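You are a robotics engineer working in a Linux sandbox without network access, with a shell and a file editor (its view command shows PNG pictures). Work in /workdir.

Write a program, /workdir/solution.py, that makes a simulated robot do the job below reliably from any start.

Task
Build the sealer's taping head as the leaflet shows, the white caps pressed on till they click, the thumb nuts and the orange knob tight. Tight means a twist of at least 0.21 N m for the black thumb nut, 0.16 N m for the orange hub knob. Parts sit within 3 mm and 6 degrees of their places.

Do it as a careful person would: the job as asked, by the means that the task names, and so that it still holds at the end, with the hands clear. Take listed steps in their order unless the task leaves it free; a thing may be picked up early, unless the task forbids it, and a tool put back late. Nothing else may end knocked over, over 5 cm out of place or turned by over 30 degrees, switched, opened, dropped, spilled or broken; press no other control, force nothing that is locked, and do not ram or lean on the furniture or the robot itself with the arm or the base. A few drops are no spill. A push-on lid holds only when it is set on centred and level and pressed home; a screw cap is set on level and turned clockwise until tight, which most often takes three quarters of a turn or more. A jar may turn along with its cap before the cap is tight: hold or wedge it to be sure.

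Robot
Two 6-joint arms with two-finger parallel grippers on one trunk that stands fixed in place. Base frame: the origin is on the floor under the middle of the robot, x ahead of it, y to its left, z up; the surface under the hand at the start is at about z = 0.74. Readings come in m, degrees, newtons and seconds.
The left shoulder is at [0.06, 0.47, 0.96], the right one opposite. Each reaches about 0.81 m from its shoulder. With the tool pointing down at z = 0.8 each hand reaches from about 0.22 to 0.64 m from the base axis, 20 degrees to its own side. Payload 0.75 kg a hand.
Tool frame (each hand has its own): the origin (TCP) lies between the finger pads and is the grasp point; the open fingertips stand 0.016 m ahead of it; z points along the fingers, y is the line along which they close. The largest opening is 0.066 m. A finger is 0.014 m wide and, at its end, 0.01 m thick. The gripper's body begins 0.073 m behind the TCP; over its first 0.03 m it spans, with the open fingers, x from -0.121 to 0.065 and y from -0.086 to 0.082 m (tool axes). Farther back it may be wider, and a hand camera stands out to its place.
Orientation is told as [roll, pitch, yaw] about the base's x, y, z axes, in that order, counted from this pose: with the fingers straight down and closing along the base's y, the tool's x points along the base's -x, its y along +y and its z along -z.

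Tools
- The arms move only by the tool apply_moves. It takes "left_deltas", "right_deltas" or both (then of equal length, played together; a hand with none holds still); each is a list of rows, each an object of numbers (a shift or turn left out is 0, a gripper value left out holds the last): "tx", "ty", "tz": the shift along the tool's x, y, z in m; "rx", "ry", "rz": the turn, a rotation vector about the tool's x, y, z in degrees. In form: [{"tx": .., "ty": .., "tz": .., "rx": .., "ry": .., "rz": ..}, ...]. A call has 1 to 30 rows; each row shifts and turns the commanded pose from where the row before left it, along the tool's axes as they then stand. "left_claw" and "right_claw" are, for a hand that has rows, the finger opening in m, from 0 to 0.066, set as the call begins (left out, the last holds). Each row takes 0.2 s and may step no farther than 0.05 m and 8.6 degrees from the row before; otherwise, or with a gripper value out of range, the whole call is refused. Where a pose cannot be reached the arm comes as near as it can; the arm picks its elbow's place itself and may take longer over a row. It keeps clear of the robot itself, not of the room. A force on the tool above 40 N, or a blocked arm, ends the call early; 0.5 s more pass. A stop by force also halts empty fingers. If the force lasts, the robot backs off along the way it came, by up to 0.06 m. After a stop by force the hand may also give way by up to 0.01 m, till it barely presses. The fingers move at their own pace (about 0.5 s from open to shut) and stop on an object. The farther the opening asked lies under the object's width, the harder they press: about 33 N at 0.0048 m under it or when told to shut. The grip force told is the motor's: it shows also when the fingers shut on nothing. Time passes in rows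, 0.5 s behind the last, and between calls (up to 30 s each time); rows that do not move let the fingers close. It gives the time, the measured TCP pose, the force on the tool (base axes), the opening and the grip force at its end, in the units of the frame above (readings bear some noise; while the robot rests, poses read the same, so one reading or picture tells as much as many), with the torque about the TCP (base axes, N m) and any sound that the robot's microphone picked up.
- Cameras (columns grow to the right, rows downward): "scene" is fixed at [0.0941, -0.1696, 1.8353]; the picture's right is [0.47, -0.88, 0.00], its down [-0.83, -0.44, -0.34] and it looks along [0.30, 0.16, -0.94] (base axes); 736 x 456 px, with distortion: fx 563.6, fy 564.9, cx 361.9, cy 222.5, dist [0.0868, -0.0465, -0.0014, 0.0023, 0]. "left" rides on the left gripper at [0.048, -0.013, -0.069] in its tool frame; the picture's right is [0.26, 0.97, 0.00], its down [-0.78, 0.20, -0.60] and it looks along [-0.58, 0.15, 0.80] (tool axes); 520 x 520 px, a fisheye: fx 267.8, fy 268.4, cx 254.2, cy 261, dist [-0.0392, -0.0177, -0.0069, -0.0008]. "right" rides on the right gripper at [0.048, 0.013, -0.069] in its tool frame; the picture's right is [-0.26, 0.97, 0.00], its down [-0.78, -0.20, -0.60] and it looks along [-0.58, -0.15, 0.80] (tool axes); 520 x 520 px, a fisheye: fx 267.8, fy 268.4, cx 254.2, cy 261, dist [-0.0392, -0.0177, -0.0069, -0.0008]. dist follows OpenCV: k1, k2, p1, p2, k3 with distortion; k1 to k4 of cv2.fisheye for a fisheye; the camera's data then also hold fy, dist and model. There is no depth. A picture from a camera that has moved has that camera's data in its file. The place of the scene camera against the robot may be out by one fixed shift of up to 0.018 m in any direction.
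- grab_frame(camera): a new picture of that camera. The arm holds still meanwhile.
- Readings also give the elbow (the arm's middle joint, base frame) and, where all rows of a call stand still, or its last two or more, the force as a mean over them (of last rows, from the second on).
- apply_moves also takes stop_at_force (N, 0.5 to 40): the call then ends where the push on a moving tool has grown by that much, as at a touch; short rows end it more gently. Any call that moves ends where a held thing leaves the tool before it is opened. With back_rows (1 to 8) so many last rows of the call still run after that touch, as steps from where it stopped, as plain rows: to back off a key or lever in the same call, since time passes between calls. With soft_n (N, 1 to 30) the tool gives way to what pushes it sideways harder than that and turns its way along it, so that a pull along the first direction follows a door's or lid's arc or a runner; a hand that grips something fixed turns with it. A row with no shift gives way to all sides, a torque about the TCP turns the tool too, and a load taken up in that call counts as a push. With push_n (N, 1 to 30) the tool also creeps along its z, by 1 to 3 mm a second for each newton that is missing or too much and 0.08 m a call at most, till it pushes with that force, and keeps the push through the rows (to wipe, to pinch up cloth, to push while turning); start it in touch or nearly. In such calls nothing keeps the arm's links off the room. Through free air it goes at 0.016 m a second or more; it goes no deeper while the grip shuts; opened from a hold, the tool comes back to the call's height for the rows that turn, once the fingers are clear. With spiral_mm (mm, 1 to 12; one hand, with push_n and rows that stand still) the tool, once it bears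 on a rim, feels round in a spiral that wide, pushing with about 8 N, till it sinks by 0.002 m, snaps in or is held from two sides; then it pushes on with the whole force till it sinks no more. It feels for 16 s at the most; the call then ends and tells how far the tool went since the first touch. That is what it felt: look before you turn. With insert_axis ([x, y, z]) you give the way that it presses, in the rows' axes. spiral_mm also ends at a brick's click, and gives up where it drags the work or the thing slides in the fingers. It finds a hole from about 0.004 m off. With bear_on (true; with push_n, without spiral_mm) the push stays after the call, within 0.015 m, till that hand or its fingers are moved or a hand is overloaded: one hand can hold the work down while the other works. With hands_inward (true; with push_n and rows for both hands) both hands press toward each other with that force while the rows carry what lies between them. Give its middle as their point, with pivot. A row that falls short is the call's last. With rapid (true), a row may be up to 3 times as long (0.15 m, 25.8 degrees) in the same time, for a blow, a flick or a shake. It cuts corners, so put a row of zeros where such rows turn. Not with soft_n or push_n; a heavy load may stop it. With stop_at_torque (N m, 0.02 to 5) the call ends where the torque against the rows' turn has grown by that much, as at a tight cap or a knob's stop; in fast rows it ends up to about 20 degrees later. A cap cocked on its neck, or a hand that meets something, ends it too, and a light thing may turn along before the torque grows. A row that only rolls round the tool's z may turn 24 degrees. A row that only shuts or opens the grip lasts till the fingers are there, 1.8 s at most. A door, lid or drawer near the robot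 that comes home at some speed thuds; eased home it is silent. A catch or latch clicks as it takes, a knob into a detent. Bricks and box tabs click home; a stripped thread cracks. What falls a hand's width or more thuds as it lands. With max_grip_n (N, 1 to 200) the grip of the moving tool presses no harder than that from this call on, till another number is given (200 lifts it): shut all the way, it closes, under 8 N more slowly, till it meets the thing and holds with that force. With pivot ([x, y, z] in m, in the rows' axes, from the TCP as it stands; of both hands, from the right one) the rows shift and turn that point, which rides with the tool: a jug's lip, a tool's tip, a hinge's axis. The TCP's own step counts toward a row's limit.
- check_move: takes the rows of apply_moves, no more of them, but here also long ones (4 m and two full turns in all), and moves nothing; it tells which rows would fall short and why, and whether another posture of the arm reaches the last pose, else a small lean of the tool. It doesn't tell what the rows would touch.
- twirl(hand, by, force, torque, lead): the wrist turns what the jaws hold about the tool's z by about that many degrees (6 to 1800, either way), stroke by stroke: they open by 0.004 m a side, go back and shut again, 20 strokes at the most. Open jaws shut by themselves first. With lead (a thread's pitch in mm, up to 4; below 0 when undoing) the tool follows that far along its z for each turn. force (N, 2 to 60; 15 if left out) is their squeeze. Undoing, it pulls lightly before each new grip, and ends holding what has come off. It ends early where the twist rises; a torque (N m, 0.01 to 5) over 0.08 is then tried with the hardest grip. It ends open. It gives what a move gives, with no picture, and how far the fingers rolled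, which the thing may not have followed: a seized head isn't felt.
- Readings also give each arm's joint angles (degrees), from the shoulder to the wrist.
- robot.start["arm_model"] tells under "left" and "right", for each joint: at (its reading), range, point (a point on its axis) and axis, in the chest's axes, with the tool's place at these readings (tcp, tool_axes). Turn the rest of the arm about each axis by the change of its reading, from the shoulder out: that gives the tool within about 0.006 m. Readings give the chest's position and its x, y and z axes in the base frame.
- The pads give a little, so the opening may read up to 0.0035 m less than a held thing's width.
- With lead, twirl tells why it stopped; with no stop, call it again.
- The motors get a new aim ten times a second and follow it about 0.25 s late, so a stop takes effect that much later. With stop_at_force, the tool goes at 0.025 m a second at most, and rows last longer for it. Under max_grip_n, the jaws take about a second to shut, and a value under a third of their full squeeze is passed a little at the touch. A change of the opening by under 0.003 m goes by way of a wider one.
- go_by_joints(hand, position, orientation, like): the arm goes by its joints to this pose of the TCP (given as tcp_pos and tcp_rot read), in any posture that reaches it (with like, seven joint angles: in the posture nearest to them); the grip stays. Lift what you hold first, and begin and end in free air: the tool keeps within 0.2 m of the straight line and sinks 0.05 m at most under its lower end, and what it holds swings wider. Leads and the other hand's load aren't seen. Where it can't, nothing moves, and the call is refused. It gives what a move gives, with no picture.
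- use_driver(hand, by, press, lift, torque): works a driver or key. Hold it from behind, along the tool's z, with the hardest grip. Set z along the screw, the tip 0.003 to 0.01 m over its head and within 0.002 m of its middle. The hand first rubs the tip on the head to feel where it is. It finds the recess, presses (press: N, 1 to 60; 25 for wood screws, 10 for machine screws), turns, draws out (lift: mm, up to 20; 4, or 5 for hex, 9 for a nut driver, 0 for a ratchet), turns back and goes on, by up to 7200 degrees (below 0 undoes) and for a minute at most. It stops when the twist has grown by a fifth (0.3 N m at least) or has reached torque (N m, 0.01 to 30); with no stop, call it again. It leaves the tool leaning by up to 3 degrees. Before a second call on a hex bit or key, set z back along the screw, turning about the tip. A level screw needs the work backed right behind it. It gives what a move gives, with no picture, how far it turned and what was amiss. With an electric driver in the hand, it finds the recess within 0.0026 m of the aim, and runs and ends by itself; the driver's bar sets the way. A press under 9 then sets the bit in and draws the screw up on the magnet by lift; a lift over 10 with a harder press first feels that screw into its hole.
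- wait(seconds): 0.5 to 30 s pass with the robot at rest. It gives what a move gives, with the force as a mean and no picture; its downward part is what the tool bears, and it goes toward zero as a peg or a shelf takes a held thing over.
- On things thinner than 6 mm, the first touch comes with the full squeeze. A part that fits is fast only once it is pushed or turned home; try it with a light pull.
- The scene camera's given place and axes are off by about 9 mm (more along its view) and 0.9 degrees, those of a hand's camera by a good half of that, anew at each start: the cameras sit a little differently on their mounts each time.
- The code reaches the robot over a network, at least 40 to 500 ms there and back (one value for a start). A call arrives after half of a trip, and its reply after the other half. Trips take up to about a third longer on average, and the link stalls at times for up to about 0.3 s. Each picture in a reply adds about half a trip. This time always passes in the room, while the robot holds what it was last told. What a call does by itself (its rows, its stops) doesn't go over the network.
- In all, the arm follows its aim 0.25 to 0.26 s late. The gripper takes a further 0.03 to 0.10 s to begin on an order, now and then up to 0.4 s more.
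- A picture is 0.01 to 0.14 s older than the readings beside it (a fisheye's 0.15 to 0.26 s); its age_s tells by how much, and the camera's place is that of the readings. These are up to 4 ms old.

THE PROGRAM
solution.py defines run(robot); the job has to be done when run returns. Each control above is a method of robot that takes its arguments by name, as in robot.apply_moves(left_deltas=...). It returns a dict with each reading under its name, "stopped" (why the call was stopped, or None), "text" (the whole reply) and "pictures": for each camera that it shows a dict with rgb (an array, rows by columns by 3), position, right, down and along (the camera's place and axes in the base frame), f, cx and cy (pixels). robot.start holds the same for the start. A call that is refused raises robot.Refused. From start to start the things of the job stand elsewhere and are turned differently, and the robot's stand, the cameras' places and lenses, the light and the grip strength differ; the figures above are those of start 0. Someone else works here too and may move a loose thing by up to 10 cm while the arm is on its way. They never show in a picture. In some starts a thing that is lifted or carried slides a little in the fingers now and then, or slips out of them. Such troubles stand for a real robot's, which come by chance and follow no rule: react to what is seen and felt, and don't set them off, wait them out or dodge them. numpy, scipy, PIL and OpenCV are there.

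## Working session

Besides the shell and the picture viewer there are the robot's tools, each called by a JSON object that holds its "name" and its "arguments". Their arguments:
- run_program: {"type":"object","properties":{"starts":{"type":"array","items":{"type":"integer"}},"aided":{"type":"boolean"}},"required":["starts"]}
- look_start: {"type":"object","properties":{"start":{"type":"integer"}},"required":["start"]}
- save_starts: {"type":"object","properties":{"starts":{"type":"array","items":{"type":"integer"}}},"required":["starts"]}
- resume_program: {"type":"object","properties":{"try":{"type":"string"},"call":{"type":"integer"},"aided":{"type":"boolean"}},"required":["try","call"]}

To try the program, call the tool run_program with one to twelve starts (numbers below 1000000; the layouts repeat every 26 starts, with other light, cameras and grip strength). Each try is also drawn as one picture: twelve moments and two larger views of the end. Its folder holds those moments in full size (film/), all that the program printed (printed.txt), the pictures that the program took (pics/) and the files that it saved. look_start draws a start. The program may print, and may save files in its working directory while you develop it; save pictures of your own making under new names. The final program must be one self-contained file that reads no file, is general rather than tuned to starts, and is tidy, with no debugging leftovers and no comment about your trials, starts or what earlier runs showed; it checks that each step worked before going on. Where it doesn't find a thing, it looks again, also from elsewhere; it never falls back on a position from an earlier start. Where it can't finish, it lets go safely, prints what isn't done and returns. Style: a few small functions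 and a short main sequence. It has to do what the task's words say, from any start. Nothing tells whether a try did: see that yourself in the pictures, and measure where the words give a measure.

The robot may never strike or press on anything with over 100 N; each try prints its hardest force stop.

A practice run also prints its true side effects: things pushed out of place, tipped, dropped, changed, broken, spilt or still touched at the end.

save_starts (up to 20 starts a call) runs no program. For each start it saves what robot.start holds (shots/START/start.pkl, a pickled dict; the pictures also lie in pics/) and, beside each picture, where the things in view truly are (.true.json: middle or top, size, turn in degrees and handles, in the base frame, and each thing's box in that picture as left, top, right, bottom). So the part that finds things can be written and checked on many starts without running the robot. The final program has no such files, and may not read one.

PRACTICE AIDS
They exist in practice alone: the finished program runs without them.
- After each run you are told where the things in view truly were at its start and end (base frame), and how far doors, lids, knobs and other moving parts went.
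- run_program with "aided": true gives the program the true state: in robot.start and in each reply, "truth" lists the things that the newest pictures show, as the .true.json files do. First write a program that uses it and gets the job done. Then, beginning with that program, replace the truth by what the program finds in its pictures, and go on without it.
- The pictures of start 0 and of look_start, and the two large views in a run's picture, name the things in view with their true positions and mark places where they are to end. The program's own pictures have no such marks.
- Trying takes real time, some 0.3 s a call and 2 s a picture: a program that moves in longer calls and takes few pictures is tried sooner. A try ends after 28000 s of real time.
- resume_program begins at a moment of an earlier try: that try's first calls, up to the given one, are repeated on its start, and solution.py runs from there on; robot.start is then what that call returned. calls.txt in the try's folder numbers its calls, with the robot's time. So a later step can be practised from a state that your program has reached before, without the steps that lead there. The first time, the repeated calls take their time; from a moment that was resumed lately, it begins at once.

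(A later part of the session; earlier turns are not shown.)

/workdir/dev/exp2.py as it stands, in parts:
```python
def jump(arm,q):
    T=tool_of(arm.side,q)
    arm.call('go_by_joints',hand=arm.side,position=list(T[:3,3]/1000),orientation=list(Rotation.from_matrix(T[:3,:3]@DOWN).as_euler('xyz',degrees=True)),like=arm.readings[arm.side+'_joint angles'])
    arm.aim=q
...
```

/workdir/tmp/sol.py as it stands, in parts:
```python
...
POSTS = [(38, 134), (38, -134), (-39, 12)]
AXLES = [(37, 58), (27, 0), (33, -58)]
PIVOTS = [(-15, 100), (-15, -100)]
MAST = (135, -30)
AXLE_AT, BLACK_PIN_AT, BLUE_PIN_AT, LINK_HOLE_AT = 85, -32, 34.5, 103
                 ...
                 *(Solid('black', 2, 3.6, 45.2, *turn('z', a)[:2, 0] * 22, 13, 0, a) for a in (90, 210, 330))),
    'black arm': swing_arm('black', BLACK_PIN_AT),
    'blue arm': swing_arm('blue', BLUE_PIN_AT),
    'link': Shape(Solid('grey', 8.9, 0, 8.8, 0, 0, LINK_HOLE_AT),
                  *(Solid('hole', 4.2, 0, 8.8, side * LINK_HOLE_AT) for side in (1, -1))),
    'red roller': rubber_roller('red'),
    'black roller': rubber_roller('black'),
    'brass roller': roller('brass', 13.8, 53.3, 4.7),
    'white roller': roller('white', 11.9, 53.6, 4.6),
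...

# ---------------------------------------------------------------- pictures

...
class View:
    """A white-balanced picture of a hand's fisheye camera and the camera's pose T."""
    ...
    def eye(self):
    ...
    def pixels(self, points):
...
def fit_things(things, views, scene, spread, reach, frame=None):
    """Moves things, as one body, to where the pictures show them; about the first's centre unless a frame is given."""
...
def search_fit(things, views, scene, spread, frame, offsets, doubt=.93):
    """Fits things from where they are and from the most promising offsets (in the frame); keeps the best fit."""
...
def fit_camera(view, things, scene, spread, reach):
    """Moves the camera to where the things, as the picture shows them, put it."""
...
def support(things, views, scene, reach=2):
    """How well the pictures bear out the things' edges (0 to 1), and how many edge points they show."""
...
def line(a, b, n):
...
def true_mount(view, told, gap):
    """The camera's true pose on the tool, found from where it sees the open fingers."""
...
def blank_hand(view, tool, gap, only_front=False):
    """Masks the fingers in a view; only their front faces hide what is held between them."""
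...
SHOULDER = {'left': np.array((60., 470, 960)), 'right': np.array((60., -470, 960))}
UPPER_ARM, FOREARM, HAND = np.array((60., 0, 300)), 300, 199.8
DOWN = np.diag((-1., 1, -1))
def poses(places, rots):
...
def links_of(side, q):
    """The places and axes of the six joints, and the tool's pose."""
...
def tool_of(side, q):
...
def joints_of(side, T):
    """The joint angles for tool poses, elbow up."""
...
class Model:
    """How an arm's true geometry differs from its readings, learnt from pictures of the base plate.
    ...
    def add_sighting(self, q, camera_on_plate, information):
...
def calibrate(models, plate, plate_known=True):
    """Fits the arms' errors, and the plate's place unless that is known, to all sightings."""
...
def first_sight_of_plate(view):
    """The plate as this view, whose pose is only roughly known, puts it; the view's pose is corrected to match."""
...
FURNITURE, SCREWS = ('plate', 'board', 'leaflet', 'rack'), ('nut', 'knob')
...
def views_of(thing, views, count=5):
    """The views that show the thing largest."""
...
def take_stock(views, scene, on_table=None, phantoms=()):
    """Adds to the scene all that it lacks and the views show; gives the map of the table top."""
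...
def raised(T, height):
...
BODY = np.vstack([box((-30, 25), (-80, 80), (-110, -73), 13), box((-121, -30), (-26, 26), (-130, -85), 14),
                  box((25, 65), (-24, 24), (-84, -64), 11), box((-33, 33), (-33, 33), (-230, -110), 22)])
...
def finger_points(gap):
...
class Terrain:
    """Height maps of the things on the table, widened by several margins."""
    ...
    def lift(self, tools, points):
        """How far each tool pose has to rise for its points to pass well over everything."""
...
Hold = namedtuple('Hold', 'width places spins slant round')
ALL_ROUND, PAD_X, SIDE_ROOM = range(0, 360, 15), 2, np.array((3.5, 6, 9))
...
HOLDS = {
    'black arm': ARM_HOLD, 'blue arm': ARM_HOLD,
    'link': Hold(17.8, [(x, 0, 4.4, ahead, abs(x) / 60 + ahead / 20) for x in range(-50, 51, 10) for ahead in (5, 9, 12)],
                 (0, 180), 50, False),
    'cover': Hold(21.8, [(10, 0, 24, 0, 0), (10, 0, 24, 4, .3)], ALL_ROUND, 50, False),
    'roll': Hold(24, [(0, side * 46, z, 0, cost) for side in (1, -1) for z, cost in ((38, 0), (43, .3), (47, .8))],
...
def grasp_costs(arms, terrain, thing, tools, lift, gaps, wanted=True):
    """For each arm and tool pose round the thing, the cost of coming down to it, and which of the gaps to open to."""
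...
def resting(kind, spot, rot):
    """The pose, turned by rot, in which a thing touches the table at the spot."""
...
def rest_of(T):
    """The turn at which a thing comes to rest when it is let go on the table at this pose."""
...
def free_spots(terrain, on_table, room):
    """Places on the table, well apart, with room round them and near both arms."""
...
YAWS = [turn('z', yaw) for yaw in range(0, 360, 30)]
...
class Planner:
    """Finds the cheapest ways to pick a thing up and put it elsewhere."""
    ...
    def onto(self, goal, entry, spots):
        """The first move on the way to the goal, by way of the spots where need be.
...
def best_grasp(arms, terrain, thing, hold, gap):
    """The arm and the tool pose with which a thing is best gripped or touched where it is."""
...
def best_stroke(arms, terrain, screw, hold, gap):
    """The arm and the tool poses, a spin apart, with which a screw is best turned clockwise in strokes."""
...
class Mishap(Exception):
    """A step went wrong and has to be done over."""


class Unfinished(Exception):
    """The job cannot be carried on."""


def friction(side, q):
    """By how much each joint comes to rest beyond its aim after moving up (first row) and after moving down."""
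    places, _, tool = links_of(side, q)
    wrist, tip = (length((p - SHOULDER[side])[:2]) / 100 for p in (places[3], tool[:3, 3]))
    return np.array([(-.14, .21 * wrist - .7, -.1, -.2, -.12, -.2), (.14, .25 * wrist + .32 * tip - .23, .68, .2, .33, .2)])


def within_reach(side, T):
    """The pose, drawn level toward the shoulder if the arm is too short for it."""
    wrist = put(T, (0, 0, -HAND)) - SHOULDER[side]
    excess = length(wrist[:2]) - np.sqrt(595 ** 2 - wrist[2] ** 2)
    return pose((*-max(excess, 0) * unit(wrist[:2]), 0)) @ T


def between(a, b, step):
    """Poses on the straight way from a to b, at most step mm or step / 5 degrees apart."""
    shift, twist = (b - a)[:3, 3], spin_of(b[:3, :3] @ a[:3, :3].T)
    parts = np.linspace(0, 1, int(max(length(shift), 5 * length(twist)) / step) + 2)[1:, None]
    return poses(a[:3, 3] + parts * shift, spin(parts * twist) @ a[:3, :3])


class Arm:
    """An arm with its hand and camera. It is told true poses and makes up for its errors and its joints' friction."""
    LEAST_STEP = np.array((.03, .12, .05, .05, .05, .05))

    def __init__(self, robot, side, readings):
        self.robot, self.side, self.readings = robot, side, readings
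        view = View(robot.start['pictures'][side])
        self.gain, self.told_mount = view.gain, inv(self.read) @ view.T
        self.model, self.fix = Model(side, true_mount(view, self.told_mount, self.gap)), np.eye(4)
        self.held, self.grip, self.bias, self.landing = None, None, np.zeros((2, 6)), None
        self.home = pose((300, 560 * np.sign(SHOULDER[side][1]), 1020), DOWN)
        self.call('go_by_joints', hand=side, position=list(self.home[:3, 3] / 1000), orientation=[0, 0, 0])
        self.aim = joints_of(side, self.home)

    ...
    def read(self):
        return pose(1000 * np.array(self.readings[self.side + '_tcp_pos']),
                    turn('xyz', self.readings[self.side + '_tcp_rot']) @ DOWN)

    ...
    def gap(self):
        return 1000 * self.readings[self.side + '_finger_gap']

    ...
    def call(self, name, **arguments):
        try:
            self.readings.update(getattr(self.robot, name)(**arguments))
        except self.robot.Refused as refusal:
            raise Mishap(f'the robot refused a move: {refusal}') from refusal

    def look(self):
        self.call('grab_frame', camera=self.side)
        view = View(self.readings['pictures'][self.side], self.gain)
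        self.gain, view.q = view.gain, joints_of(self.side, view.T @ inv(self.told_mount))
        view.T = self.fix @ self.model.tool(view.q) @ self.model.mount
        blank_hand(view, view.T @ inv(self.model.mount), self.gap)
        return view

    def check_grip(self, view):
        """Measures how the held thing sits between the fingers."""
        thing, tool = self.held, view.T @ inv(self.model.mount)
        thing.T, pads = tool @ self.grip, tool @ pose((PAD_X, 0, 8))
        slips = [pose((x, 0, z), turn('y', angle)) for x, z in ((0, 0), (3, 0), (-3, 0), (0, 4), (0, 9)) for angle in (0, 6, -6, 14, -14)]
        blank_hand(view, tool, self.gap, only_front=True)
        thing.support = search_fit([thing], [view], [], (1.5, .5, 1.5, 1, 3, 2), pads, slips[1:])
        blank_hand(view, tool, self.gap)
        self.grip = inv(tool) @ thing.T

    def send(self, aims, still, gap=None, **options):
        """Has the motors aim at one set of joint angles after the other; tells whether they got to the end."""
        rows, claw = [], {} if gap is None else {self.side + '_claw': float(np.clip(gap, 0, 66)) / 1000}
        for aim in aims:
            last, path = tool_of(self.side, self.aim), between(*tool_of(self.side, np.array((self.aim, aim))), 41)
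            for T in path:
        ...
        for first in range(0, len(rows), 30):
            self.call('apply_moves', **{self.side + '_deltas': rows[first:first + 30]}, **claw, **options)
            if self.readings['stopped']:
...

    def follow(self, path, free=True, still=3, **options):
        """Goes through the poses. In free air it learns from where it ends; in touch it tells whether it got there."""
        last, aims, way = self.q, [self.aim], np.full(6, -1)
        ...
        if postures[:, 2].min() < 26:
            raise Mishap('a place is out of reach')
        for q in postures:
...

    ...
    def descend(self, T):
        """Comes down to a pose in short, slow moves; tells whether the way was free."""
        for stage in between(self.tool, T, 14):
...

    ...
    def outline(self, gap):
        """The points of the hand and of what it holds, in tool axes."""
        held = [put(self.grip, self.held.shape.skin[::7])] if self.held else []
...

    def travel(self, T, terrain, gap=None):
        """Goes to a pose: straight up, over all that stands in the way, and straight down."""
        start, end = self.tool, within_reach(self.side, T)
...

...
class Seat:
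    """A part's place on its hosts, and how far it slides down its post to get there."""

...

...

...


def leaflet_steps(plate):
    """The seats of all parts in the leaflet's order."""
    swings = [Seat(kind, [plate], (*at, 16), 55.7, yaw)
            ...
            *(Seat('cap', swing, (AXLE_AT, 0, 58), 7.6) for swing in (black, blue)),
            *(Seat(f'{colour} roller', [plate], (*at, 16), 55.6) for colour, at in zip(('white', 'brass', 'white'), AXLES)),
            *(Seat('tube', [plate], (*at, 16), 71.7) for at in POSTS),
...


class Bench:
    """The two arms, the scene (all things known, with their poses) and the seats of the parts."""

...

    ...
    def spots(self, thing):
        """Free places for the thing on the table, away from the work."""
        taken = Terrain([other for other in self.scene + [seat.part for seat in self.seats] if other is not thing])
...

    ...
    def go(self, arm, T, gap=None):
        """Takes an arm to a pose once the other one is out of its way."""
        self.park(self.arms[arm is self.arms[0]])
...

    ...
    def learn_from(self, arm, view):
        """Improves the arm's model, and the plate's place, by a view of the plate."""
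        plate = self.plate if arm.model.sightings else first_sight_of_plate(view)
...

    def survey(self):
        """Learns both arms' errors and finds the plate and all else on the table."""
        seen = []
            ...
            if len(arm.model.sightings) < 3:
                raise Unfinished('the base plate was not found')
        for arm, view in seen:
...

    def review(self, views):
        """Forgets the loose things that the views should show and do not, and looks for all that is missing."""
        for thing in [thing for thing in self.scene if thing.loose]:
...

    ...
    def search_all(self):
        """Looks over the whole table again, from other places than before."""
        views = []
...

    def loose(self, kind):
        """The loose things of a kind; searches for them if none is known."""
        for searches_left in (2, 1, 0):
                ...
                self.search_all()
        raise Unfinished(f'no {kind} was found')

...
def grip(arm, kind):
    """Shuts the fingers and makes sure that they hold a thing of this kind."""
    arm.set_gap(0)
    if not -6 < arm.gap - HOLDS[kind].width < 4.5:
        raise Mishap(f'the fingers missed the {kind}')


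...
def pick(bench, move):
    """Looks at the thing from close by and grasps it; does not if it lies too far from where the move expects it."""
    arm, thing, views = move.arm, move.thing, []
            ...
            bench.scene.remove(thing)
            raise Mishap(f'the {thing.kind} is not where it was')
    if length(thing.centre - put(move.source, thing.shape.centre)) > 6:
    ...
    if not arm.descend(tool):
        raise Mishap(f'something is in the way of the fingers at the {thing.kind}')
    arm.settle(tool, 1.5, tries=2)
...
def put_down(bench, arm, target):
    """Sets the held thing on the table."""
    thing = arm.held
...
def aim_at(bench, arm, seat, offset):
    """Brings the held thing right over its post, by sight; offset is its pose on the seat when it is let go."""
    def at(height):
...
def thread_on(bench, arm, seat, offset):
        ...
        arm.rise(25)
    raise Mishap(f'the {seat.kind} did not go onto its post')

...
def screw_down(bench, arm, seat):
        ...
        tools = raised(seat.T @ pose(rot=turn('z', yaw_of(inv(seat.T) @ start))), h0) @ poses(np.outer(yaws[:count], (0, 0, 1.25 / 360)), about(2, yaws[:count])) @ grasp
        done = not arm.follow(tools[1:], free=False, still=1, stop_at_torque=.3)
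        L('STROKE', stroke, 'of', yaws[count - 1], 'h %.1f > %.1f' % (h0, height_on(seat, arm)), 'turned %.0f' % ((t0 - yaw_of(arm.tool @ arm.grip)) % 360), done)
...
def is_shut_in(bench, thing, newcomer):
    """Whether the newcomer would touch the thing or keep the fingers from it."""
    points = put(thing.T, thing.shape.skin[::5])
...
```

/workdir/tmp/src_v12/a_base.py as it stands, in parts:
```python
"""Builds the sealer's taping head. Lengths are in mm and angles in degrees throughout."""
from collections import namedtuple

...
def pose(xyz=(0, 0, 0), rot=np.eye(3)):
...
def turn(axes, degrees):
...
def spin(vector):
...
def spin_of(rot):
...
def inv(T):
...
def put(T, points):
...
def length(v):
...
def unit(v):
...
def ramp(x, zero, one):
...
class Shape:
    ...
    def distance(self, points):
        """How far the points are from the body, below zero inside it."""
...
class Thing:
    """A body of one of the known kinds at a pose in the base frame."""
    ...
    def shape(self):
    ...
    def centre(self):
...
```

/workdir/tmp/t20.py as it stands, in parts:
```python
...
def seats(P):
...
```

```bash
cd /workdir; cat > src/h_arm.py <<'E'


# ---------------------------------------------------------------- moving an arm

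class Mishap(Exception):
    """A step went wrong and has to be done over."""


class Unfinished(Exception):
    """The job cannot be carried on."""


def friction(side, q):
    """By how much each joint comes to rest beyond its aim after moving up (first row) and after moving down."""
    places, _, tool = links_of(side, q)
    wrist, tip = (length((p - SHOULDER[side])[:2]) / 100 for p in (places[3], tool[:3, 3]))
    return np.array([(-.14, .21 * wrist - .7, -.1, -.2, -.12, -.2), (.14, .25 * wrist + .32 * tip - .23, .68, .2, .33, .2)])


def within_reach(side, T):
    """The pose, drawn level toward the shoulder if the arm is too short for it."""
    wrist = put(T, (0, 0, -HAND)) - SHOULDER[side]
    excess = length(wrist[:2]) - np.sqrt(595 ** 2 - wrist[2] ** 2)
    return pose((*-max(excess, 0) * unit(wrist[:2]), 0)) @ T


def between(a, b, step):
    """Poses on the straight way from a to b, at most step mm or step / 5 degrees apart."""
    shift, twist = (b - a)[:3, 3], spin_of(b[:3, :3] @ a[:3, :3].T)
    parts = np.linspace(0, 1, int(max(length(shift), 5 * length(twist)) / step) + 2)[1:, None]
    return poses(a[:3, 3] + parts * shift, spin(parts * twist) @ a[:3, :3])


class Arm:
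    """An arm with its hand and camera. It is told true poses and makes up for its errors and its joints' friction."""
    LEAST_STEP = np.array((.03, .12, .05, .05, .05, .05))

    def __init__(self, robot, side, readings):
        self.robot, self.side, self.readings, self.clicks = robot, side, readings, 0
        view = View(robot.start['pictures'][side])
        self.gain, self.told_mount = view.gain, inv(self.read) @ view.T
        self.model, self.fix = Model(side, true_mount(view, self.told_mount, self.gap)), np.eye(4)
        self.held, self.grip, self.source, self.bad_poses = None, None, None, []
        self.bias, self.landing = np.zeros((2, 6)), None
        self.home = pose((300, 560 * np.sign(SHOULDER[side][1]), 1020), DOWN)
        self.jump(joints_of(side, self.home))

    @property
    def read(self):
        return pose(1000 * np.array(self.readings[self.side + '_tcp_pos']),
                    turn('xyz', self.readings[self.side + '_tcp_rot']) @ DOWN)

    @property
    def gap(self):
        return 1000 * self.readings[self.side + '_finger_gap']

    @property
    def upthrust(self):
        return self.readings[self.side + '_force'][2]

    @property
    def twist(self):
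        return self.readings[self.side + '_torque'][2]

    @property
    def q(self):
        return joints_of(self.side, self.read)

    @property
    def tool(self):
        return self.fix @ self.model.tool(self.q)

    def joints(self, T):
        return self.model.joints(inv(self.fix) @ T)

    def grips(self, kind):
        return -5 < self.gap - HOLDS[kind].width < 4.5

    def call(self, name, **arguments):
        try:
            self.readings.update(getattr(self.robot, name)(**arguments))
        except self.robot.Refused as refusal:
            raise Mishap(f'the robot refused a move: {refusal}') from refusal
        self.clicks += any(line.startswith('heard') and 'snap' in line for line in self.readings['text'].splitlines())

    def look(self):
        self.call('grab_frame', camera=self.side)
        view = View(self.readings['pictures'][self.side], self.gain)
        self.gain, view.q = view.gain, joints_of(self.side, view.T @ inv(self.told_mount))
        view.T = self.fix @ self.model.tool(view.q) @ self.model.mount
        blank_hand(view, view.T @ inv(self.model.mount), self.gap)
        return view

    def check_grip(self, view):
        """Measures how the held thing sits between the fingers."""
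        thing, tool = self.held, view.T @ inv(self.model.mount)
        thing.T, pads = tool @ self.grip, tool @ pose((PAD_X, 0, 8))
        slips = [pose((x, 0, z), turn('y', angle)) for x, z in ((0, 0), (3, 0), (-3, 0), (0, -4), (0, 4), (0, 9))
                 for angle in (0, 6, -6, 14, -14)]
        blank_hand(view, tool, self.gap, only_front=True)
        thing.support = search_fit([thing], [view], [], (1.5, .5, 1.5, 1, 3, 2), pads, slips[1:], doubt=.8)
        blank_hand(view, tool, self.gap)
        if thing.support > .17:
            self.grip = inv(tool) @ thing.T
        return thing.support > .17

    def jump(self, aim, **options):
        """Has the motors aim at these joint angles, whatever they aimed at before."""
        self.aim, T = aim, tool_of(self.side, aim)
        angles = Rotation.from_matrix(T[:3, :3] @ DOWN).as_euler('xyz', degrees=True)
        self.call('go_by_joints', hand=self.side, position=list(T[:3, 3] / 1000), orientation=list(angles), **options)

    def relax(self):
        """Has the motors aim at where the arm is."""
        with suppress(Mishap):
            self.jump(self.q - friction(self.side, self.q).mean(0), like=self.readings[self.side + '_joint angles'])

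    def send(self, aims, still, gap=None, **options):
        """Has the motors aim at one set of joint angles after the other; gives what stopped them, if anything."""
        rows, claw = [], {} if gap is None else {self.side + '_claw': float(np.clip(gap, 0, 66)) / 1000}
        for aim in aims:
            last, path = tool_of(self.side, self.aim), between(*tool_of(self.side, np.array((self.aim, aim))), 41)
            for T in path:
                step, last, self.aim = inv(last) @ T, T, aim
                rows.append(dict(zip(('tx', 'ty', 'tz', 'rx', 'ry', 'rz'), (*step[:3, 3] / 1000, *spin_of(step[:3, :3])))))
        rows += [{}] * still
        for first in range(0, len(rows), 30):
            try:
                self.call('apply_moves', **{self.side + '_deltas': rows[first:first + 30]}, **claw, **options)
                stop = self.readings['stopped'] or ('a place is out of reach' if 'out of reach' in self.readings['text'] else None)
            except Mishap as refusal:
                stop = str(refusal)
            if stop or 'push_n' in options:
                self.relax()
            if self.held and gap is None and not self.grips(self.held.kind):
                raise Mishap(f'the {self.held.kind} slipped out of the fingers')
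            if stop:
                return stop
        return None

    def follow(self, path, free=True, still=3, **options):
        """Goes through the poses. In free air it learns from where it ends; in touch it tells whether it got there."""
        last, aims, way = self.q, [self.aim], np.full(6, -1)
        postures = self.joints(np.array(path))
        if postures[:, 2].min() < 26 or abs(postures[:, 5]).max() > 176:
            raise Mishap('a place is out of reach')
        for q in postures:
            moves = abs(q - last) > self.LEAST_STEP
            lag, way = np.where(q > last, *friction(self.side, q) + self.bias), np.where(moves, q < last, way)
            if moves[1] and (last - lag - aims[-1])[1] * np.sign(q - last)[1] > 1:
                aims.append(np.where(np.arange(6) == 1, last - lag, aims[-1]))
            aims.append(np.where(moves, q - lag, aims[-1]))
            last = np.where(moves, q, last)
        stop = self.send(aims[1:], still, **options)
        self.landing = way, self.q - last
        if free and not stop and still and abs(self.upthrust) > 16:
            stop = 'the hand is held up'
            self.relax()
        if free and stop:
            raise Mishap(stop)
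        if free and still:
            self.learn()
        return not stop

    def learn(self):
        """Takes how the last move landed to heart, unless the hand bears on something."""
        way, miss = self.landing
        if -11 < self.upthrust < 7.5:
            self.bias += .6 * (way == np.arange(2)[:, None]) * np.clip(miss, -1, 1)
            self.aim, self.bias = self.aim + self.bias.mean(0), self.bias - self.bias.mean(0)

    def slide(self, T, step=12, **options):
        return self.follow(between(self.tool, T, step), **options)

    def rise(self, height):
        self.slide(within_reach(self.side, raised(self.tool, height)))

    def descend(self, T):
        """Comes down to a pose in short, slow moves; tells whether the way was free."""
        for stage in between(self.tool, T, 14):
            if not self.slide(stage, 5, free=False, still=2) or (self.tool - stage)[2, 3] > (3 if self.upthrust > 7.5 else 7):
                return False
            self.learn()
        return True

    def settle(self, T, tolerance, points=((0, 0, 0),), tries=3):
        """Corrects the pose till the points, which ride with the tool, are within the tolerance, sideways."""
        for _ in range(tries):
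            miss, twist = put(self.tool, points) - put(T, points), spin_of(self.tool[:3, :3] @ T[:3, :3].T)
            if length(miss * (1, 1, .4)).max() < tolerance and length(twist) < .5 + tolerance / 2:
                break
            self.slide(T)

    def push(self, force):
        """Bears straight down, in steps and without wandering sideways, till the force is reached or something clicks."""
        start, T, clicks = self.tool, self.tool, self.clicks
        for _ in range(12):
            if self.clicks > clicks or self.upthrust > force or (start - self.tool)[2, 3] > 12:
                break
            T = pose((*.7 * (start - self.tool)[:2, 3], -np.clip((force - self.upthrust) / 2.5, 2, 4.5))) @ T
            if not self.follow([T], free=False, still=1):
                break

    def is_held_down(self):
        """Pulls up lightly; tells whether something holds the hand."""
        start = self.tool
        for height in range(4, 21, 4):
            self.follow([raised(start, height)], free=False, still=2)
            if self.upthrust < -12 or (self.tool - start)[2, 3] > 7:
                break
        return self.upthrust < -12

    def feel_for_post(self, width):
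        """Feels round in a spiral till what is held sinks."""
        self.send([], 2, push_n=8, spiral_mm=width, insert_axis=[-float(v) for v in self.read[2, :3]])

    def outline(self, gap):
        """The points of the hand and of what it holds, in tool axes."""
        held = [put(self.grip, self.held.shape.skin[::7])] if self.held else []
        return np.vstack([BODY, finger_points(gap), finger_points(self.gap), *held])

    def travel(self, T, terrain, gap=None):
        """Goes to a pose: straight up, over all that stands in the way, and straight down."""
        start, end = self.tool, within_reach(self.side, T)
        ends = self.joints(np.array((start, end)))
        path = self.fix @ self.model.tool(np.linspace(*ends, 60))
        height = (path[:, 2, 3] + terrain.lift(path, self.outline(gap or self.gap))).max()
        path[:, 2, 3] = np.maximum(path[:, 2, 3], height)
        corners = [start, *(within_reach(self.side, P) for P in path), end]
        across, strides = [corners[1]], 0
        for a, b in zip(corners[1:-2], corners[2:-1]):
            strides += max(length((b - a)[:3, 3]) / 30, length(spin_of(b[:3, :3] @ a[:3, :3].T)) / 6)
            if strides > .8 or b is corners[-2]:
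                across, strides = across + [b], 0
        up, down = ([within_reach(self.side, P) for P in between(raised(E, top[2, 3] - E[2, 3]), E, 18)]
                    for E, top in ((start, path[0]), (end, path[-1])))
        if gap is not None and len(up) > 1:
            self.follow([*up[-2::-1], across[0]], still=0)
            up = []
        self.follow([*up[-2::-1], across[0], *across, across[-1], *down], still=5, gap=gap)

    def set_gap(self, gap, **options):
        self.send([], 2, gap, **options)

    def grasp(self, kind, force=200):
        """Shuts the fingers and makes sure that they hold a thing of this kind."""
        opening = self.gap
        self.set_gap(0, max_grip_n=force)
        if not self.grips(kind):
            self.set_gap(opening)
            raise Mishap(f'the fingers missed the {kind}')

    def let_go(self):
        self.held.T = self.tool @ self.grip
        self.set_gap(max(HOLDS[self.held.kind].width, self.gap) + 2 * SIDE_ROOM[0])
        self.held = None
E
sed -i 's/^from collections import namedtuple/from collections import namedtuple\nfrom contextlib import suppress\nfrom itertools import islice/' src/a_base.py
cat > src/i_bench.py <<'E'


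# ---------------------------------------------------------------- the bench and what lies on it

# Poses of the left hand (x, y, z, yaw, tilt; the right one's are their mirror images) that show the plate and the table.
PLATE_VIEWS = [(330, 90, 960, 0, 0), (400, 0, 960, -45, 20), (430, 140, 930, -90, 0), (400, 200, 920, -60, 35),
               (420, 60, 930, 20, 25), (520, 90, 960, -20, 20), (330, 260, 960, 0, 0)]
TABLE_VIEWS = [(520, 260, 960, 0, 5), (640, 240, 960, -20, 30), (660, 420, 960, 0, 22), (660, 600, 960, 0, 22),
               (520, 600, 960, 0, 0), (520, 430, 960, 0, 0), (330, 430, 960, 0, 0), (330, 600, 960, 0, 0)]
# Poses round a place (beyond it and to its left, as seen from the shoulder, and yaw) that show it from several sides.
ROUND_VIEWS = [(-40, 0, 0), (-140, 70, -25), (-30, 110, -55), (-140, -70, 25), (-30, -110, 55)]


def view_pose(arm, x, y, z, yaw, tilt):
    side = np.sign(SHOULDER[arm.side][1])
    return pose((x, side * y, z), turn('z', side * yaw) @ turn('y', -tilt) @ DOWN)


class Seat:
    """A part's place on its hosts, and how far it slides down its post to get there."""

    def __init__(self, kind, hosts, xyz, entry, yaw=0):
        self.kind, self.hosts, self.entry, self.local = kind, hosts, entry, pose(xyz, turn('z', yaw))
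        self.part, self.done = Thing(kind, self.T), False
        self.part.loose = False

    @property
    def T(self):
        if self.kind != 'link':
            return self.hosts[0].T @ self.local
        left, right = (put(host.T, (at, 0, 14)) for host, at in zip(self.hosts, (BLACK_PIN_AT, BLUE_PIN_AT)))
        return pose((left + right) / 2, turn('z', np.degrees(np.arctan2(*(left - right)[1::-1]))))

    @property
    def swings(self):
        return 'arm' in self.kind or 'arm' in self.hosts[0].kind

    def yaw_of(self, T):
        return yaw_of(inv(self.T) @ T)


def leaflet_steps(plate):
    """The seats of all parts in the leaflet's order."""
    swings = [Seat(kind, [plate], (*at, 16), 55.7, yaw)
              for kind, at, yaw in zip(('black arm', 'blue arm'), PIVOTS, (212, 148))]
    black, blue = ([seat.part] for seat in swings)
    return [*swings, Seat('link', black + blue, (0, 0, 0), 14.5),
            Seat('red roller', black, (AXLE_AT, 0, 6), 51.6), Seat('black roller', blue, (AXLE_AT, 0, 6), 51.6),
            *(Seat('cap', swing, (AXLE_AT, 0, 58), 7.6) for swing in (black, blue)),
            *(Seat(f'{colour} roller', [plate], (*at, 16), 55.6) for colour, at in zip(('white', 'brass', 'white'), AXLES)),
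            *(Seat('tube', [plate], (*at, 16), 71.7) for at in POSTS),
            Seat('cover', [plate], (0, 0, 76), 11.7),
            *(Seat('nut', [plate], (*at, 80), 7.7) for at in POSTS),
            Seat('hub', [plate], (*MAST, 16), 75.5), Seat('roll', [plate], (*MAST, 20), 41.2),
            Seat('knob', [plate], (*MAST, 81.6), 9.9)]


class Bench:
    """The two arms, the scene (all things known, with their poses) and the seats of the parts."""

    def __init__(self, robot):
        readings = dict(robot.start)
        self.arms = [Arm(robot, side, readings) for side in SHOULDER]
        self.scene, self.phantoms, self.seats, self.plate, self.on_table = [], [], [], None, None
        self.in_doubt = None

    def terrain(self, without=None):
        return Terrain([thing for thing in self.scene if thing is not without])

    def planner(self, thing, without=None, newcomers=()):
        others = [other for other in self.scene if other not in (thing, without)]
        return Planner(self.arms, Terrain([*others, *newcomers]), thing)

    def spots(self, thing):
        """Free places for the thing on the table, away from the work."""
        taken = Terrain([other for other in self.scene + [seat.part for seat in self.seats] if other is not thing])
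        return free_spots(taken, self.on_table, length(thing.shape.rims[:, :2] - thing.shape.centre[:2]).max())

    def forget(self, thing):
        self.scene = [other for other in self.scene if other is not thing]

    def park(self, arm):
        if length(arm.tool[:3, 3] - arm.home[:3, 3]) > 40:
            arm.travel(arm.home, self.terrain(arm.held))

    def go(self, arm, T, gap=None):
        """Takes an arm to a pose once the other one is out of its way."""
        self.park(self.arms[arm is self.arms[0]])
        arm.travel(T, self.terrain(arm.held), gap)

    def visit(self, arm, viewpoints):
        """Takes the open hand to one viewpoint after the other, leaving out those that it cannot get to."""
        for T in viewpoints:
            with suppress(Mishap):
                arm.fix, T = np.eye(4), within_reach(arm.side, T)
                self.go(arm, raised(T, max(self.terrain().lift(T[None], arm.outline(66))[0], 0)), 66)
                yield arm

    def tour(self, place):
        """Takes a hand to viewpoints round a place."""
        arm, viewpoints = self.arms[int(place[1] < 0)], []
        shoulder = SHOULDER[arm.side][:2]
        bearing = turn('z', np.degrees(np.arctan2(*(place[:2] - shoulder)[::-1])))
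        for beyond, left, yaw in ROUND_VIEWS:
            spot = place[:2] + bearing[:2, :2] @ (beyond, left * np.sign(shoulder[1]))
            spot[0] = max(spot[0], 230, 60 + np.sqrt(max(250 ** 2 - (spot - shoulder)[1] ** 2, 0)))
            lean = turn('y', -25 * ramp(length(spot - shoulder), 500, 680))
            viewpoints.append(pose((*spot, 920), bearing @ lean @ turn('z', yaw * np.sign(shoulder[1])) @ DOWN))
        return self.visit(arm, viewpoints)

    def learn_from(self, arm, view):
        """Improves the arm's model, and the plate's place, by a view of the plate."""
        plate = self.plate if arm.model.sightings else first_sight_of_plate(view)
        if plate and view.at(view.clear, view.pixels(put(plate.T, plate.shape.rims[::5, :3]))).mean() > .3:
            information = fit_camera(view, [plate], [], (10, 10, 10, 2, 2, 2), 20)
            if support([plate], [view], [])[0] > .35:
                self.plate = self.plate or plate
                self.scene = [self.plate]
                arm.model.add_sighting(view.q, inv(plate.T) @ view.T, information)
                calibrate([a.model for a in self.arms if a.model.sightings], self.plate, False)

    def survey(self):
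        """Learns both arms' errors and finds the plate and all else on the table."""
        seen = []
        for arm in self.arms:
            for shift in np.array(((0, 0, 0, 0, 0), (-30, -40, 20, 15, 0), (30, 40, 20, -15, 0))):
                for _ in self.visit(arm, [view_pose(arm, *spot + shift) for spot in PLATE_VIEWS]):
                    seen.append((arm, arm.look()))
                    self.learn_from(*seen[-1])
                if len(arm.model.sightings) > 3:
                    break
            else:
                raise Unfinished('the base plate was not found')
            seen += [(arm, arm.look()) for _ in self.visit(arm, [view_pose(arm, *spot) for spot in TABLE_VIEWS])]
        for arm, view in seen:
            view.T = arm.model.tool(view.q) @ arm.model.mount
        self.seats = leaflet_steps(self.plate)
        self.on_table = take_stock([view for _, view in seen], self.scene)

    def review(self, views):
        """Forgets the loose things that the views should show and do not, and looks for all that is missing."""
        for thing in [thing for thing in self.scene if thing.loose]:
            near = [view for view in views_of(thing, views) if length(thing.centre - view.eye) < 350]
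            score, count = support([thing], near, self.scene, 3) if len(near) > 2 else (1, 0)
            if count > 60 and score < .2:
                self.forget(thing)
        take_stock(views, self.scene, self.on_table, self.phantoms)

    def search_near(self, place):
        self.review([arm.look() for arm in self.tour(place)])

    def search_all(self):
        """Looks over the whole table again, from other places than before."""
        shift = np.random.uniform((-40, -40, 0, -25, 0), (0, 40, 0, 25, 0))
        self.review([arm.look() for arm in self.arms
                     for _ in self.visit(arm, [view_pose(arm, *spot + shift) for spot in PLATE_VIEWS + TABLE_VIEWS])])

    def loose(self, kind):
        """The loose things of a kind; searches for them if none is known."""
        for searches_left in (2, 1, 0):
            things = [thing for thing in self.scene if thing.kind == kind and thing.loose]
            if things:
                return things
            if searches_left:
                self.search_all()
        raise Unfinished(f'no {kind} was found')

    def look_at_work(self, arm):
        """Takes a picture, and measures in it how the hand holds what it holds and where the hand is."""
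        view = arm.look()
        if arm.held and not arm.check_grip(view):
            raise Mishap(f'the {arm.held.kind} is not held as it should be')
        start, covers = view.T, [seat.part for seat in self.seats if seat.kind == 'cover' and seat.done]
        fit_camera(view, [self.plate, *covers], self.scene, (2, 2, 2, .3, .3, .3), 5)
        arm.fix = view.T @ inv(start) @ arm.fix
        if arm.held:
            arm.held.T = view.T @ inv(start) @ arm.held.T
        return view

    def measure_swings(self, views, swings):
        """Finds how far these swing arms, with all that rides on them, are turned on their pivots."""
        for swing in swings:
            riders = [seat.part for seat in self.seats if seat.hosts == [swing] and seat.part in self.scene]
            if swing in self.scene and support([swing, *riders], views, self.scene)[1] > 40:
                search_fit([swing, *riders], views, self.scene, (.02, .02, .02, .01, .01, 3), swing.T,
                           [pose(rot=turn('z', yaw)) for yaw in (-12, -9, -6, -3, 3, 6, 9, 12)])
        for seat in self.seats:
            if 'arm' in seat.hosts[0].kind:
                seat.part.T = seat.T

    def inspect_swings(self, views, count):
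        """Adds count views of both swing arms to the views, and measures the arms in them all."""
        views += [self.look_at_work(arm) for arm in islice(self.tour(put(self.plate.T, (-60, 0, 0))), count)]
        self.measure_swings(views, [seat.part for seat in self.seats[:2]])
E
cat > src/j_skills.py <<'E'


# ---------------------------------------------------------------- picking and placing

def pick(bench, move):
    """Looks at the thing from close by and grasps it; does not if it lies too far from where the move expects it."""
    arm, thing, views = move.arm, move.thing, []
    arm.fix, thing.T = np.eye(4), move.source
    lowest = put(thing.T @ move.grasp, finger_points(move.opening))[:, 2].min()
    clear = put(thing.T, thing.shape.rims[:, :3])[:, 2].max() - lowest
    for height in (70, 12):
        above = within_reach(arm.side, raised(thing.T @ move.grasp, clear + height))
        arm.slide(above, 18, still=4) if views else bench.go(arm, above, move.opening)
        views.append(arm.look())
        lean = .3 if thing.level else 3
        fit_things([thing], views, bench.scene, (3, 3, 1.5, lean, lean, 3), 10)
        if support([thing], views[-1:], bench.scene)[0] < .2:
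            thing.T = move.source
            bench.phantoms.append(thing)
            raise Mishap(f'the {thing.kind} is not where it was')
    if length(thing.centre - put(move.source, thing.shape.centre)) > 6:
        return False
    tool = thing.T @ move.grasp
    arm.settle(within_reach(arm.side, raised(tool, clear + 12)), 2)
    if not arm.descend(tool):
        raise Mishap(f'something is in the way of the fingers at the {thing.kind}')
    arm.settle(tool, 1.5, tries=2)
    arm.grasp(thing.kind)
    miss = inv(tool) @ arm.tool
    arm.held, arm.source = thing, thing.T
    arm.grip = inv(move.grasp @ pose(miss[:3, 3] * (1, 0, 1), spin(spin_of(miss[:3, :3]) * (0, 1, 0))))
    return True


def put_down(bench, arm, target):
    """Sets the held thing on the table."""
    thing = arm.held
    bench.go(arm, raised(target, 25) @ inv(arm.grip))
    arm.check_grip(arm.look())
    if arm.descend(raised(target, 6) @ inv(arm.grip)):
        arm.slide(raised(arm.tool, target[2, 3] - (arm.tool @ arm.grip)[2, 3] - 1), 3, free=False)
    arm.let_go()
    thing.T, thing.level = resting(thing.kind, thing.centre[:2], rest_of(thing.T)), True
    arm.rise(40)


def set_aside(bench, arm):
    """Puts the held thing down, as it is held, at a free place or else where it came from."""
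    thing, grasp, terrain = arm.held, inv(arm.grip), bench.terrain(arm.held)
    thing.T = arm.tool @ arm.grip
    targets = [resting(thing.kind, spot, yaw @ rest_of(thing.T)) for spot in bench.spots(thing) for yaw in YAWS]
    costs = [grasp_costs([arm], terrain, Thing(thing.kind, T), (T @ grasp)[None], 30, [arm.gap + 8])[0].min() for T in targets]
    put_down(bench, arm, [*targets, arm.source][np.argmin([*costs, 6])])


def on_seat(seat, arm):
    """The held thing's foot in the seat's frame."""
    return (inv(seat.T) @ arm.tool @ arm.grip)[:3, 3]


def aim_at(bench, arm, seat, offset):
    """Brings the held thing right over its post, by sight; offset is its pose on the seat when it is let go."""
    def at(height):
        return raised(seat.T @ offset, height - offset[2, 3]) @ inv(arm.grip)

    top = max(seat.entry, bench.terrain(arm.held).height_under(put(seat.T @ offset, arm.held.shape.skin)) + offset[2, 3])
    arm.fix, views = np.eye(4), []
    bench.go(arm, at(top + 26))
    for _ in range(4):
        before = on_seat(seat, arm)
        views.append(bench.look_at_work(arm))
        bench.measure_swings(views, seat.hosts if seat.kind in ('link', 'cap') else [])
        if len(views) > 1 and length(on_seat(seat, arm) - before) < 1.3:
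            break
        arm.slide(at(top + 12), 5, still=4)
    holes = put(arm.grip, [(solid.x, solid.y, 0) for solid in arm.held.shape.solids if solid.colour == 'hole'])
    if top > seat.entry + 6:
        arm.settle(at(top + 5), 1.5, holes)
    if not arm.descend(at(seat.entry + 4)):
        return False
    arm.settle(at(seat.entry + 4), .8, holes, 4)
    return True


def slip_on(arm, seat, width):
    """Lowers the held thing's hole onto the post below it, feeling round by this width if it does not go."""
    arm.slide(raised(arm.tool, seat.entry - 6 - on_seat(seat, arm)[2]), 3, free=False)
    if on_seat(seat, arm)[2] > seat.entry - 3:
        arm.feel_for_post(width)
    x, y, z = on_seat(seat, arm)
    return z < seat.entry - 2 and np.hypot(x, y * ('arm' not in seat.hosts[0].kind) / 1) < 4


def start_thread(arm, seat, width):
    """Sets the held screw on the post below it and turns it till the thread holds it."""
    arm.push(7)
    if width:
        arm.feel_for_post(width)
    start, axis = raised(arm.tool, -2.5), pose((arm.tool @ arm.grip)[:3, 3])
    if length(on_seat(seat, arm)[:2]) > 4:
        return False
    arm.follow([axis @ pose(rot=turn('z', yaw)) @ inv(axis) @ start for yaw in np.linspace(0, -45, 7)], free=False)
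    return arm.is_held_down()


def lower(arm, seat, drop):
    """Slides the held thing down its post; feels round once if it sticks on the way."""
    felt = False
    while (before := on_seat(seat, arm)[2]) > drop + 1.5:
        arm.slide(raised(arm.tool, max(-16, drop - 1 - before)), 5, free=False, still=1)
        if on_seat(seat, arm)[2] > before - 2:
            if felt or before < drop + 5:
                break
            arm.feel_for_post(3)
            felt = True


def put_on(bench, arm, seat, offset):
    """Puts the held thing on its post and lets go of it."""
    thing = arm.held
    for width in (0, 3, 3, 4) if seat.kind in SCREWS else (3, 4, 6):
        if aim_at(bench, arm, seat, offset) and (start_thread if seat.kind in SCREWS else slip_on)(arm, seat, width):
            break
        arm.rise(25)
    else:
        raise Mishap(f'the {seat.kind} did not go onto its post')
    if seat.kind not in SCREWS:
        lower(arm, seat, offset[2, 3])
    arm.let_go()
    return thing


def examine(bench, arm, seat, thing, most):
    """Rises and looks whether the thing is on its seat, and no higher than most; tells whether it is."""
    arm.rise(75)
    arm.set_gap(66)
    views, viewpoints = [bench.look_at_work(arm)], bench.tour(seat.T[:3, 3])
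    seat.part.T = seat.T @ pose(rot=turn('z', seat.yaw_of(thing.T) * (seat.kind not in ('cover', 'link'))))
    bench.scene = [other for other in bench.scene if other not in (thing, seat.part)] + [seat.part]
    if seat.swings:
        bench.inspect_swings(views, 1)
    bench.forget(seat.part)
    for extra in (0, 2):
        views += [bench.look_at_work(arm) for arm in islice(viewpoints, extra)]
        found = Thing(seat.kind, seat.part.T)
        found.support = search_fit([found], views, bench.scene, (.7, .7, 3, 1.5, 1.5, 2), found.T,
                                   [raised(np.eye(4), height) for height in np.arange(4, seat.entry + 14, 4)])
        rims = found.shape.rims[:, :3]
        lifted = (put(found.T, rims) - put(seat.part.T, rims))[:, 2].max()
        bench.report = inv(seat.part.T) @ found.T, lifted, found.support
        if found.support > .28 and lifted < most - .7:
            break
    if found.support > .2:
        bench.scene.append(seat.part if lifted < most else found)
    return seat.part in bench.scene


# ---------------------------------------------------------------- making parts fast

# How a screw is turned: the hold, the opening between strokes, the grip force and the twist that proves it tight.
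TURNING = {
    'nut': (Hold(27.2, [(0, 0, 14, ahead, cost) for ahead, cost in ((8, 0), (11, .3), (14, .9))], ALL_ROUND, 45, True), 37, 20, .33),
    'knob': (Hold(35.2, [(0, 0, 17, ahead, ahead / 20) for ahead in (4, 8, 12)], ALL_ROUND, 50, True), 49, 14, .28)}
PRESSING = Hold(0, [(0, 0, 12.1, 24, 0)], ALL_ROUND, 25, True)
PINCHING = {
    'axle': Hold(9.8, [(AXLE_AT, 0, 45, 4, 0)], (0, 15, -15, 30, -30, 180, 195, 165, 210, 150), 40, False),
    'cap': Hold(17.8, [(AXLE_AT, 0, 64.5, ahead, 0) for ahead in (12, 14)], (0, 15, -15, 30, -30, 180, 195, 165, 210, 150), 30, False)}


def reach_for(bench, arm, tool, gap):
    """Brings the empty hand down to a pose at the work, corrected by a look from above."""
    arm.fix = np.eye(4)
    bench.go(arm, raised(tool, 40), max(gap, 45))
    bench.look_at_work(arm)
    arm.slide(raised(tool, 24), gap=gap)
    arm.settle(raised(tool, 24), 2)
    if not arm.descend(tool):
        raise Mishap('something is in the way of the fingers')
    arm.settle(tool, 1)


def press_home(bench, seat):
    """Presses on a cap with the shut fingertips till it clicks."""
    arm, tool = best_grasp(bench.arms, bench.terrain(seat.part), seat.part, PRESSING, 0)
    tips = put(tool, finger_points(0))
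    tips = tips[tips[:, 2] < tips[:, 2].min() + 1].mean(0)
    reach_for(bench, arm, pose(put(seat.T, (0, 0, 18)) - tips) @ tool, 0)
    clicks = arm.clicks
    arm.push(34)
    seat.done = arm.clicks > clicks
    return arm


def turn_once(arm, seat, tools, force, **options):
    """One stroke clockwise and back; gives whether it got to its end and the twist there. With no force it is idle."""
    opening, axis = TURNING[seat.kind][1], put(inv(tools[0]), [put(seat.T, (0, 0, 12))])
    if force:
        arm.grasp(seat.kind, force)
    arrived, twist = arm.follow(tools[1:], free=False, still=2, **options), arm.twist
    arm.set_gap(opening)
    reached = np.argmax((tools[:, :3, :3] * arm.tool[:3, :3]).sum((1, 2)))
    arm.follow(tools[reached::-1])
    arm.settle(tools[0], 1.2, axis)
    return arrived, twist, 15 * reached


def tighten(bench, seat):
    """Turns a screw in strokes till the fingers, which can bear more than the twist asked for, slip on it."""
    hold, opening, force, proof = TURNING[seat.kind]
    arm, tools = best_stroke(bench.arms, bench.terrain(seat.part), seat.part, hold, opening)
    reach_for(bench, arm, tools[0], opening)
    turned, heed_from, idle = 0, 0, turn_once(arm, seat, tools[:3], 0)[1]
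    while turned < 13 * 360 and not seat.done:
        stop = {'stop_at_torque': .35} if turned >= heed_from else {}
        arrived, twist, angle = turn_once(arm, seat, tools, force, **stop)
        turned += max(angle, 30)
        if not arrived or twist > proof:
            seat.done = turn_once(arm, seat, tools[:3], force)[1] - idle > proof
            heed_from = turned + 200 * (angle > 45)
    return arm


def centre_swings(bench):
    """Turns the swing arms to the middle of their travel, by pinching their axles or the caps on them."""
    for _ in range(7):
        with suppress(Mishap):
            bench.inspect_swings([], 2)
            seat = max(bench.seats[:2], key=lambda seat: abs(seat.yaw_of(seat.part.T)))
            astray = np.radians(abs(seat.yaw_of(seat.part.T))) * AXLE_AT
            if astray < 1.6:
                return
            hold = PINCHING['cap' if any(other.kind == 'cap' and other.done for other in bench.seats) else 'axle']
            gap = hold.width + 2 * astray + 14
            arm, tool = best_grasp(bench.arms, bench.terrain(), Thing(seat.kind, seat.T), hold, gap)
            reach_for(bench, arm, tool, gap)
            arm.set_gap(0, max_grip_n=200)
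            arm.set_gap(hold.width + 12)
            seat.part.T = seat.T
    raise Unfinished('the swing arms could not be set to the middle of their travel')
E
cat > src/k_main.py <<'E'


# ---------------------------------------------------------------- the job

def is_shut_in(bench, thing, newcomer):
    """Whether the newcomer would touch the thing or keep the fingers from it."""
    gap = newcomer.shape.distance(put(inv(newcomer.T) @ thing.T, thing.shape.skin[::5])).min()
    return gap < 6 or gap < 90 and bench.planner(thing, newcomers=[newcomer]).effort > bench.planner(thing).effort + 1.5


def next_move(bench, seat, cleared):
    """The next move toward filling the seat: one that clears the way, or else one of a part that belongs there."""
    def plan(thing, without=None):
        return bench.planner(thing, without).onto(seat.T, seat.entry, bench.spots(thing))

    def nearness(other):
        return min(other.shape.distance(put(inv(other.T), place)) for place in (move.thing.centre, seat.part.centre))

    move = min(map(plan, bench.loose(seat.kind)), key=lambda move: move.cost + length(move.thing.centre - seat.T[:3, 3]) / 400)
    others = sorted((other for other in bench.scene if other.loose and other not in (move.thing, *cleared)), key=nearness)
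    in_the_way = [other for other in others if is_shut_in(bench, other, seat.part)]
    if np.isinf(move.cost):
        in_the_way += sorted(others[:4], key=lambda other: plan(move.thing, other).cost)
    for other in in_the_way:
        away = bench.planner(other).away(bench.spots(other))
        if np.isfinite(away.cost):
            return away
    return move


def carry_out(bench, move, seat):
    """Makes one move, and tells whether the thing was picked up. Till it has worked, the thing's place is in doubt."""
    bench.in_doubt = move
    if np.isinf(move.cost):
        raise Mishap(f'the hands cannot get the {seat.kind} to its place')
    picked, clicks = pick(bench, move), move.arm.clicks
    if picked and not move.final:
        put_down(bench, move.arm, move.target)
    elif picked:
        put_on(bench, move.arm, seat, inv(seat.T) @ move.target)
        if not examine(bench, move.arm, seat, move.thing, height_allowed(seat)):
            raise Mishap(f'the {seat.kind} is not down on its post')
        seat.done = seat.kind not in SCREWS and (seat.kind != 'cap' or move.arm.clicks > clicks)
    bench.in_doubt = None
    return picked


def height_allowed(seat):
    """How far above its seat a part may stand: one that is still to be made fast, at the top of its post."""
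    return seat.entry + 3.5 if seat.kind in (*SCREWS, 'cap') and not seat.done else 3.3


def make_fast(bench, seat):
    """Presses a cap home or tightens a screw, and looks whether it is down."""
    arm = press_home(bench, seat) if seat.kind == 'cap' else tighten(bench, seat)
    seat.done &= examine(bench, arm, seat, seat.part, height_allowed(seat))


def recover(bench, seat):
    """After a move has gone wrong: empties the hand and finds out where the thing is."""
    arm, thing = bench.in_doubt.arm, bench.in_doubt.thing
    if arm and arm.held and arm.grips(thing.kind):
        set_aside(bench, arm)
    elif arm and arm.held:
        arm.let_go()
    bench.forget(thing)
    if arm and thing.kind == seat.kind and length((thing.centre - seat.part.centre)[:2]) < 12:
        examine(bench, arm, seat, thing, height_allowed(seat))
        seat.done = seat.part in bench.scene and seat.kind not in (*SCREWS, 'cap')
    if seat.part not in bench.scene:
        bench.search_near(thing.centre)
    bench.in_doubt = None


def fit_part(bench, seat):
    """Brings a part to its seat and makes it fast there."""
    cleared, trouble = [], 'it took too many moves'
    for _ in range(18):
        try:
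            if bench.in_doubt:
                recover(bench, seat)
            elif seat.part in bench.scene:
                make_fast(bench, seat)
            else:
                move = next_move(bench, seat, cleared)
                if carry_out(bench, move, seat) and move.thing.kind != seat.kind:
                    cleared.append(move.thing)
        except Mishap as mishap:
            trouble = mishap
            for arm in bench.arms:
                arm.bad_poses.append(arm.tool)
        if seat.done:
            for arm in bench.arms:
                arm.bad_poses = []
            return
    raise Unfinished(f'the {seat.kind} could not be fitted: {trouble}')


def stand_back(bench):
    """Puts down what is held and takes both hands away from the work."""
    for arm in bench.arms:
        for step in (lambda: arm.held and set_aside(bench, arm), lambda: bench.park(arm), lambda: bench.park(arm)):
            with suppress(Mishap):
                step()


def run(robot):
    bench = Bench(robot)
    try:
        bench.survey()
        for seat in bench.seats:
            if seat.kind in ('link', 'brass roller'):
                centre_swings(bench)
            fit_part(bench, seat)
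        centre_swings(bench)
        print('The taping head is built.')
    except (Mishap, Unfinished) as trouble:
        left = ', '.join(seat.kind for seat in bench.seats if not seat.done) or 'nothing' if bench.seats else 'all parts'
        print(f'Not finished, because {trouble}. Not fitted: {left}.')
    finally:
        stand_back(bench)
E
```

```text
(no output)
```

```bash
cd /workdir; cat > tmp/t41.py <<'E'
import re,glob,numpy as np
R=[]
for f in glob.glob('runs/012_*/log.txt'):
    for l in open(f):
        m=re.search(r' ([lr]) free n(\d+) to \[(.*?)\] miss \[(.*?)\].*F\[(.*?)\]',l)
        if m:
            p,e,F=[np.array(list(map(float,m.group(k).split()))) for k in (3,4,5)]
            if abs(e).max()<6: R.append((np.hypot(p[0]-60,p[1]-(470 if m.group(1)=='l' else -470)),p[2],F[2],*e))
R=np.array(R); np.set_printoptions(precision=1,suppress=True,linewidth=200)
for a,b in((0,300),(300,380),(380,450),(450,520),(520,580),(580,640),(640,900)):
    k=(R[:,0]>a)&(R[:,0]<=b)&(R[:,1]<900); print(a,b,k.sum(),'Fz',np.percentile(R[k,2],[0,1,10,90,99,100]),'zmiss',np.percentile(R[k,5],[1,10,90,99]))
k=R[:,1]>=900; print(np.percentile(R[k,2],[0,1,10,90,99,100]))
E
python3 tmp/t41.py; grep -h "claw=0.0 gap" runs/012_start1/log.txt | awk '$1>165 && $1<200' | cut -c1-100
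```

```text
0 300 10 Fz [-7.7 -7.6 -7.2  5.2  5.7  5.8] zmiss [-2.8 -2.1  0.5  4.2]
300 380 56 Fz [-7.7 -7.5 -6.4  4.5  4.9  5. ] zmiss [-4.3 -2.2  1.   3.7]
380 450 87 Fz [-7.2 -6.6 -5.1  4.2  4.9  5.2] zmiss [-3.9 -1.7  1.3  2.9]
450 520 409 Fz [-10.9  -7.   -4.6   4.7  21.   23. ] zmiss [-4.6 -2.3  2.4  5.5]
520 580 236 Fz [-8.3 -6.6 -5.2  4.2  9.3 19. ] zmiss [-5.1 -2.8  2.2  4.8]
580 640 77 Fz [-6.5 -6.3 -5.3  3.8  4.   4.2] zmiss [-5.6 -3.6  2.   3.7]
640 900 87 Fz [-6.9 -6.  -3.7  3.5  6.4  6.8] zmiss [-5.2 -2.1  3.3  4.5]
[-6.7 -6.1 -3.6  1.2  2.4  4.1]
 179  407.5   call left_claw=0.0 gap 19.2 grip 28.9 F[-7.5 6.4 1.6] T[0.01 -0.25 0.10] 
 195  433.5   call left_claw=0.0 gap 19.0 grip 28.7 F[1.8 -2.1 5.7] T[0.18 0.44 -0.03] 
```

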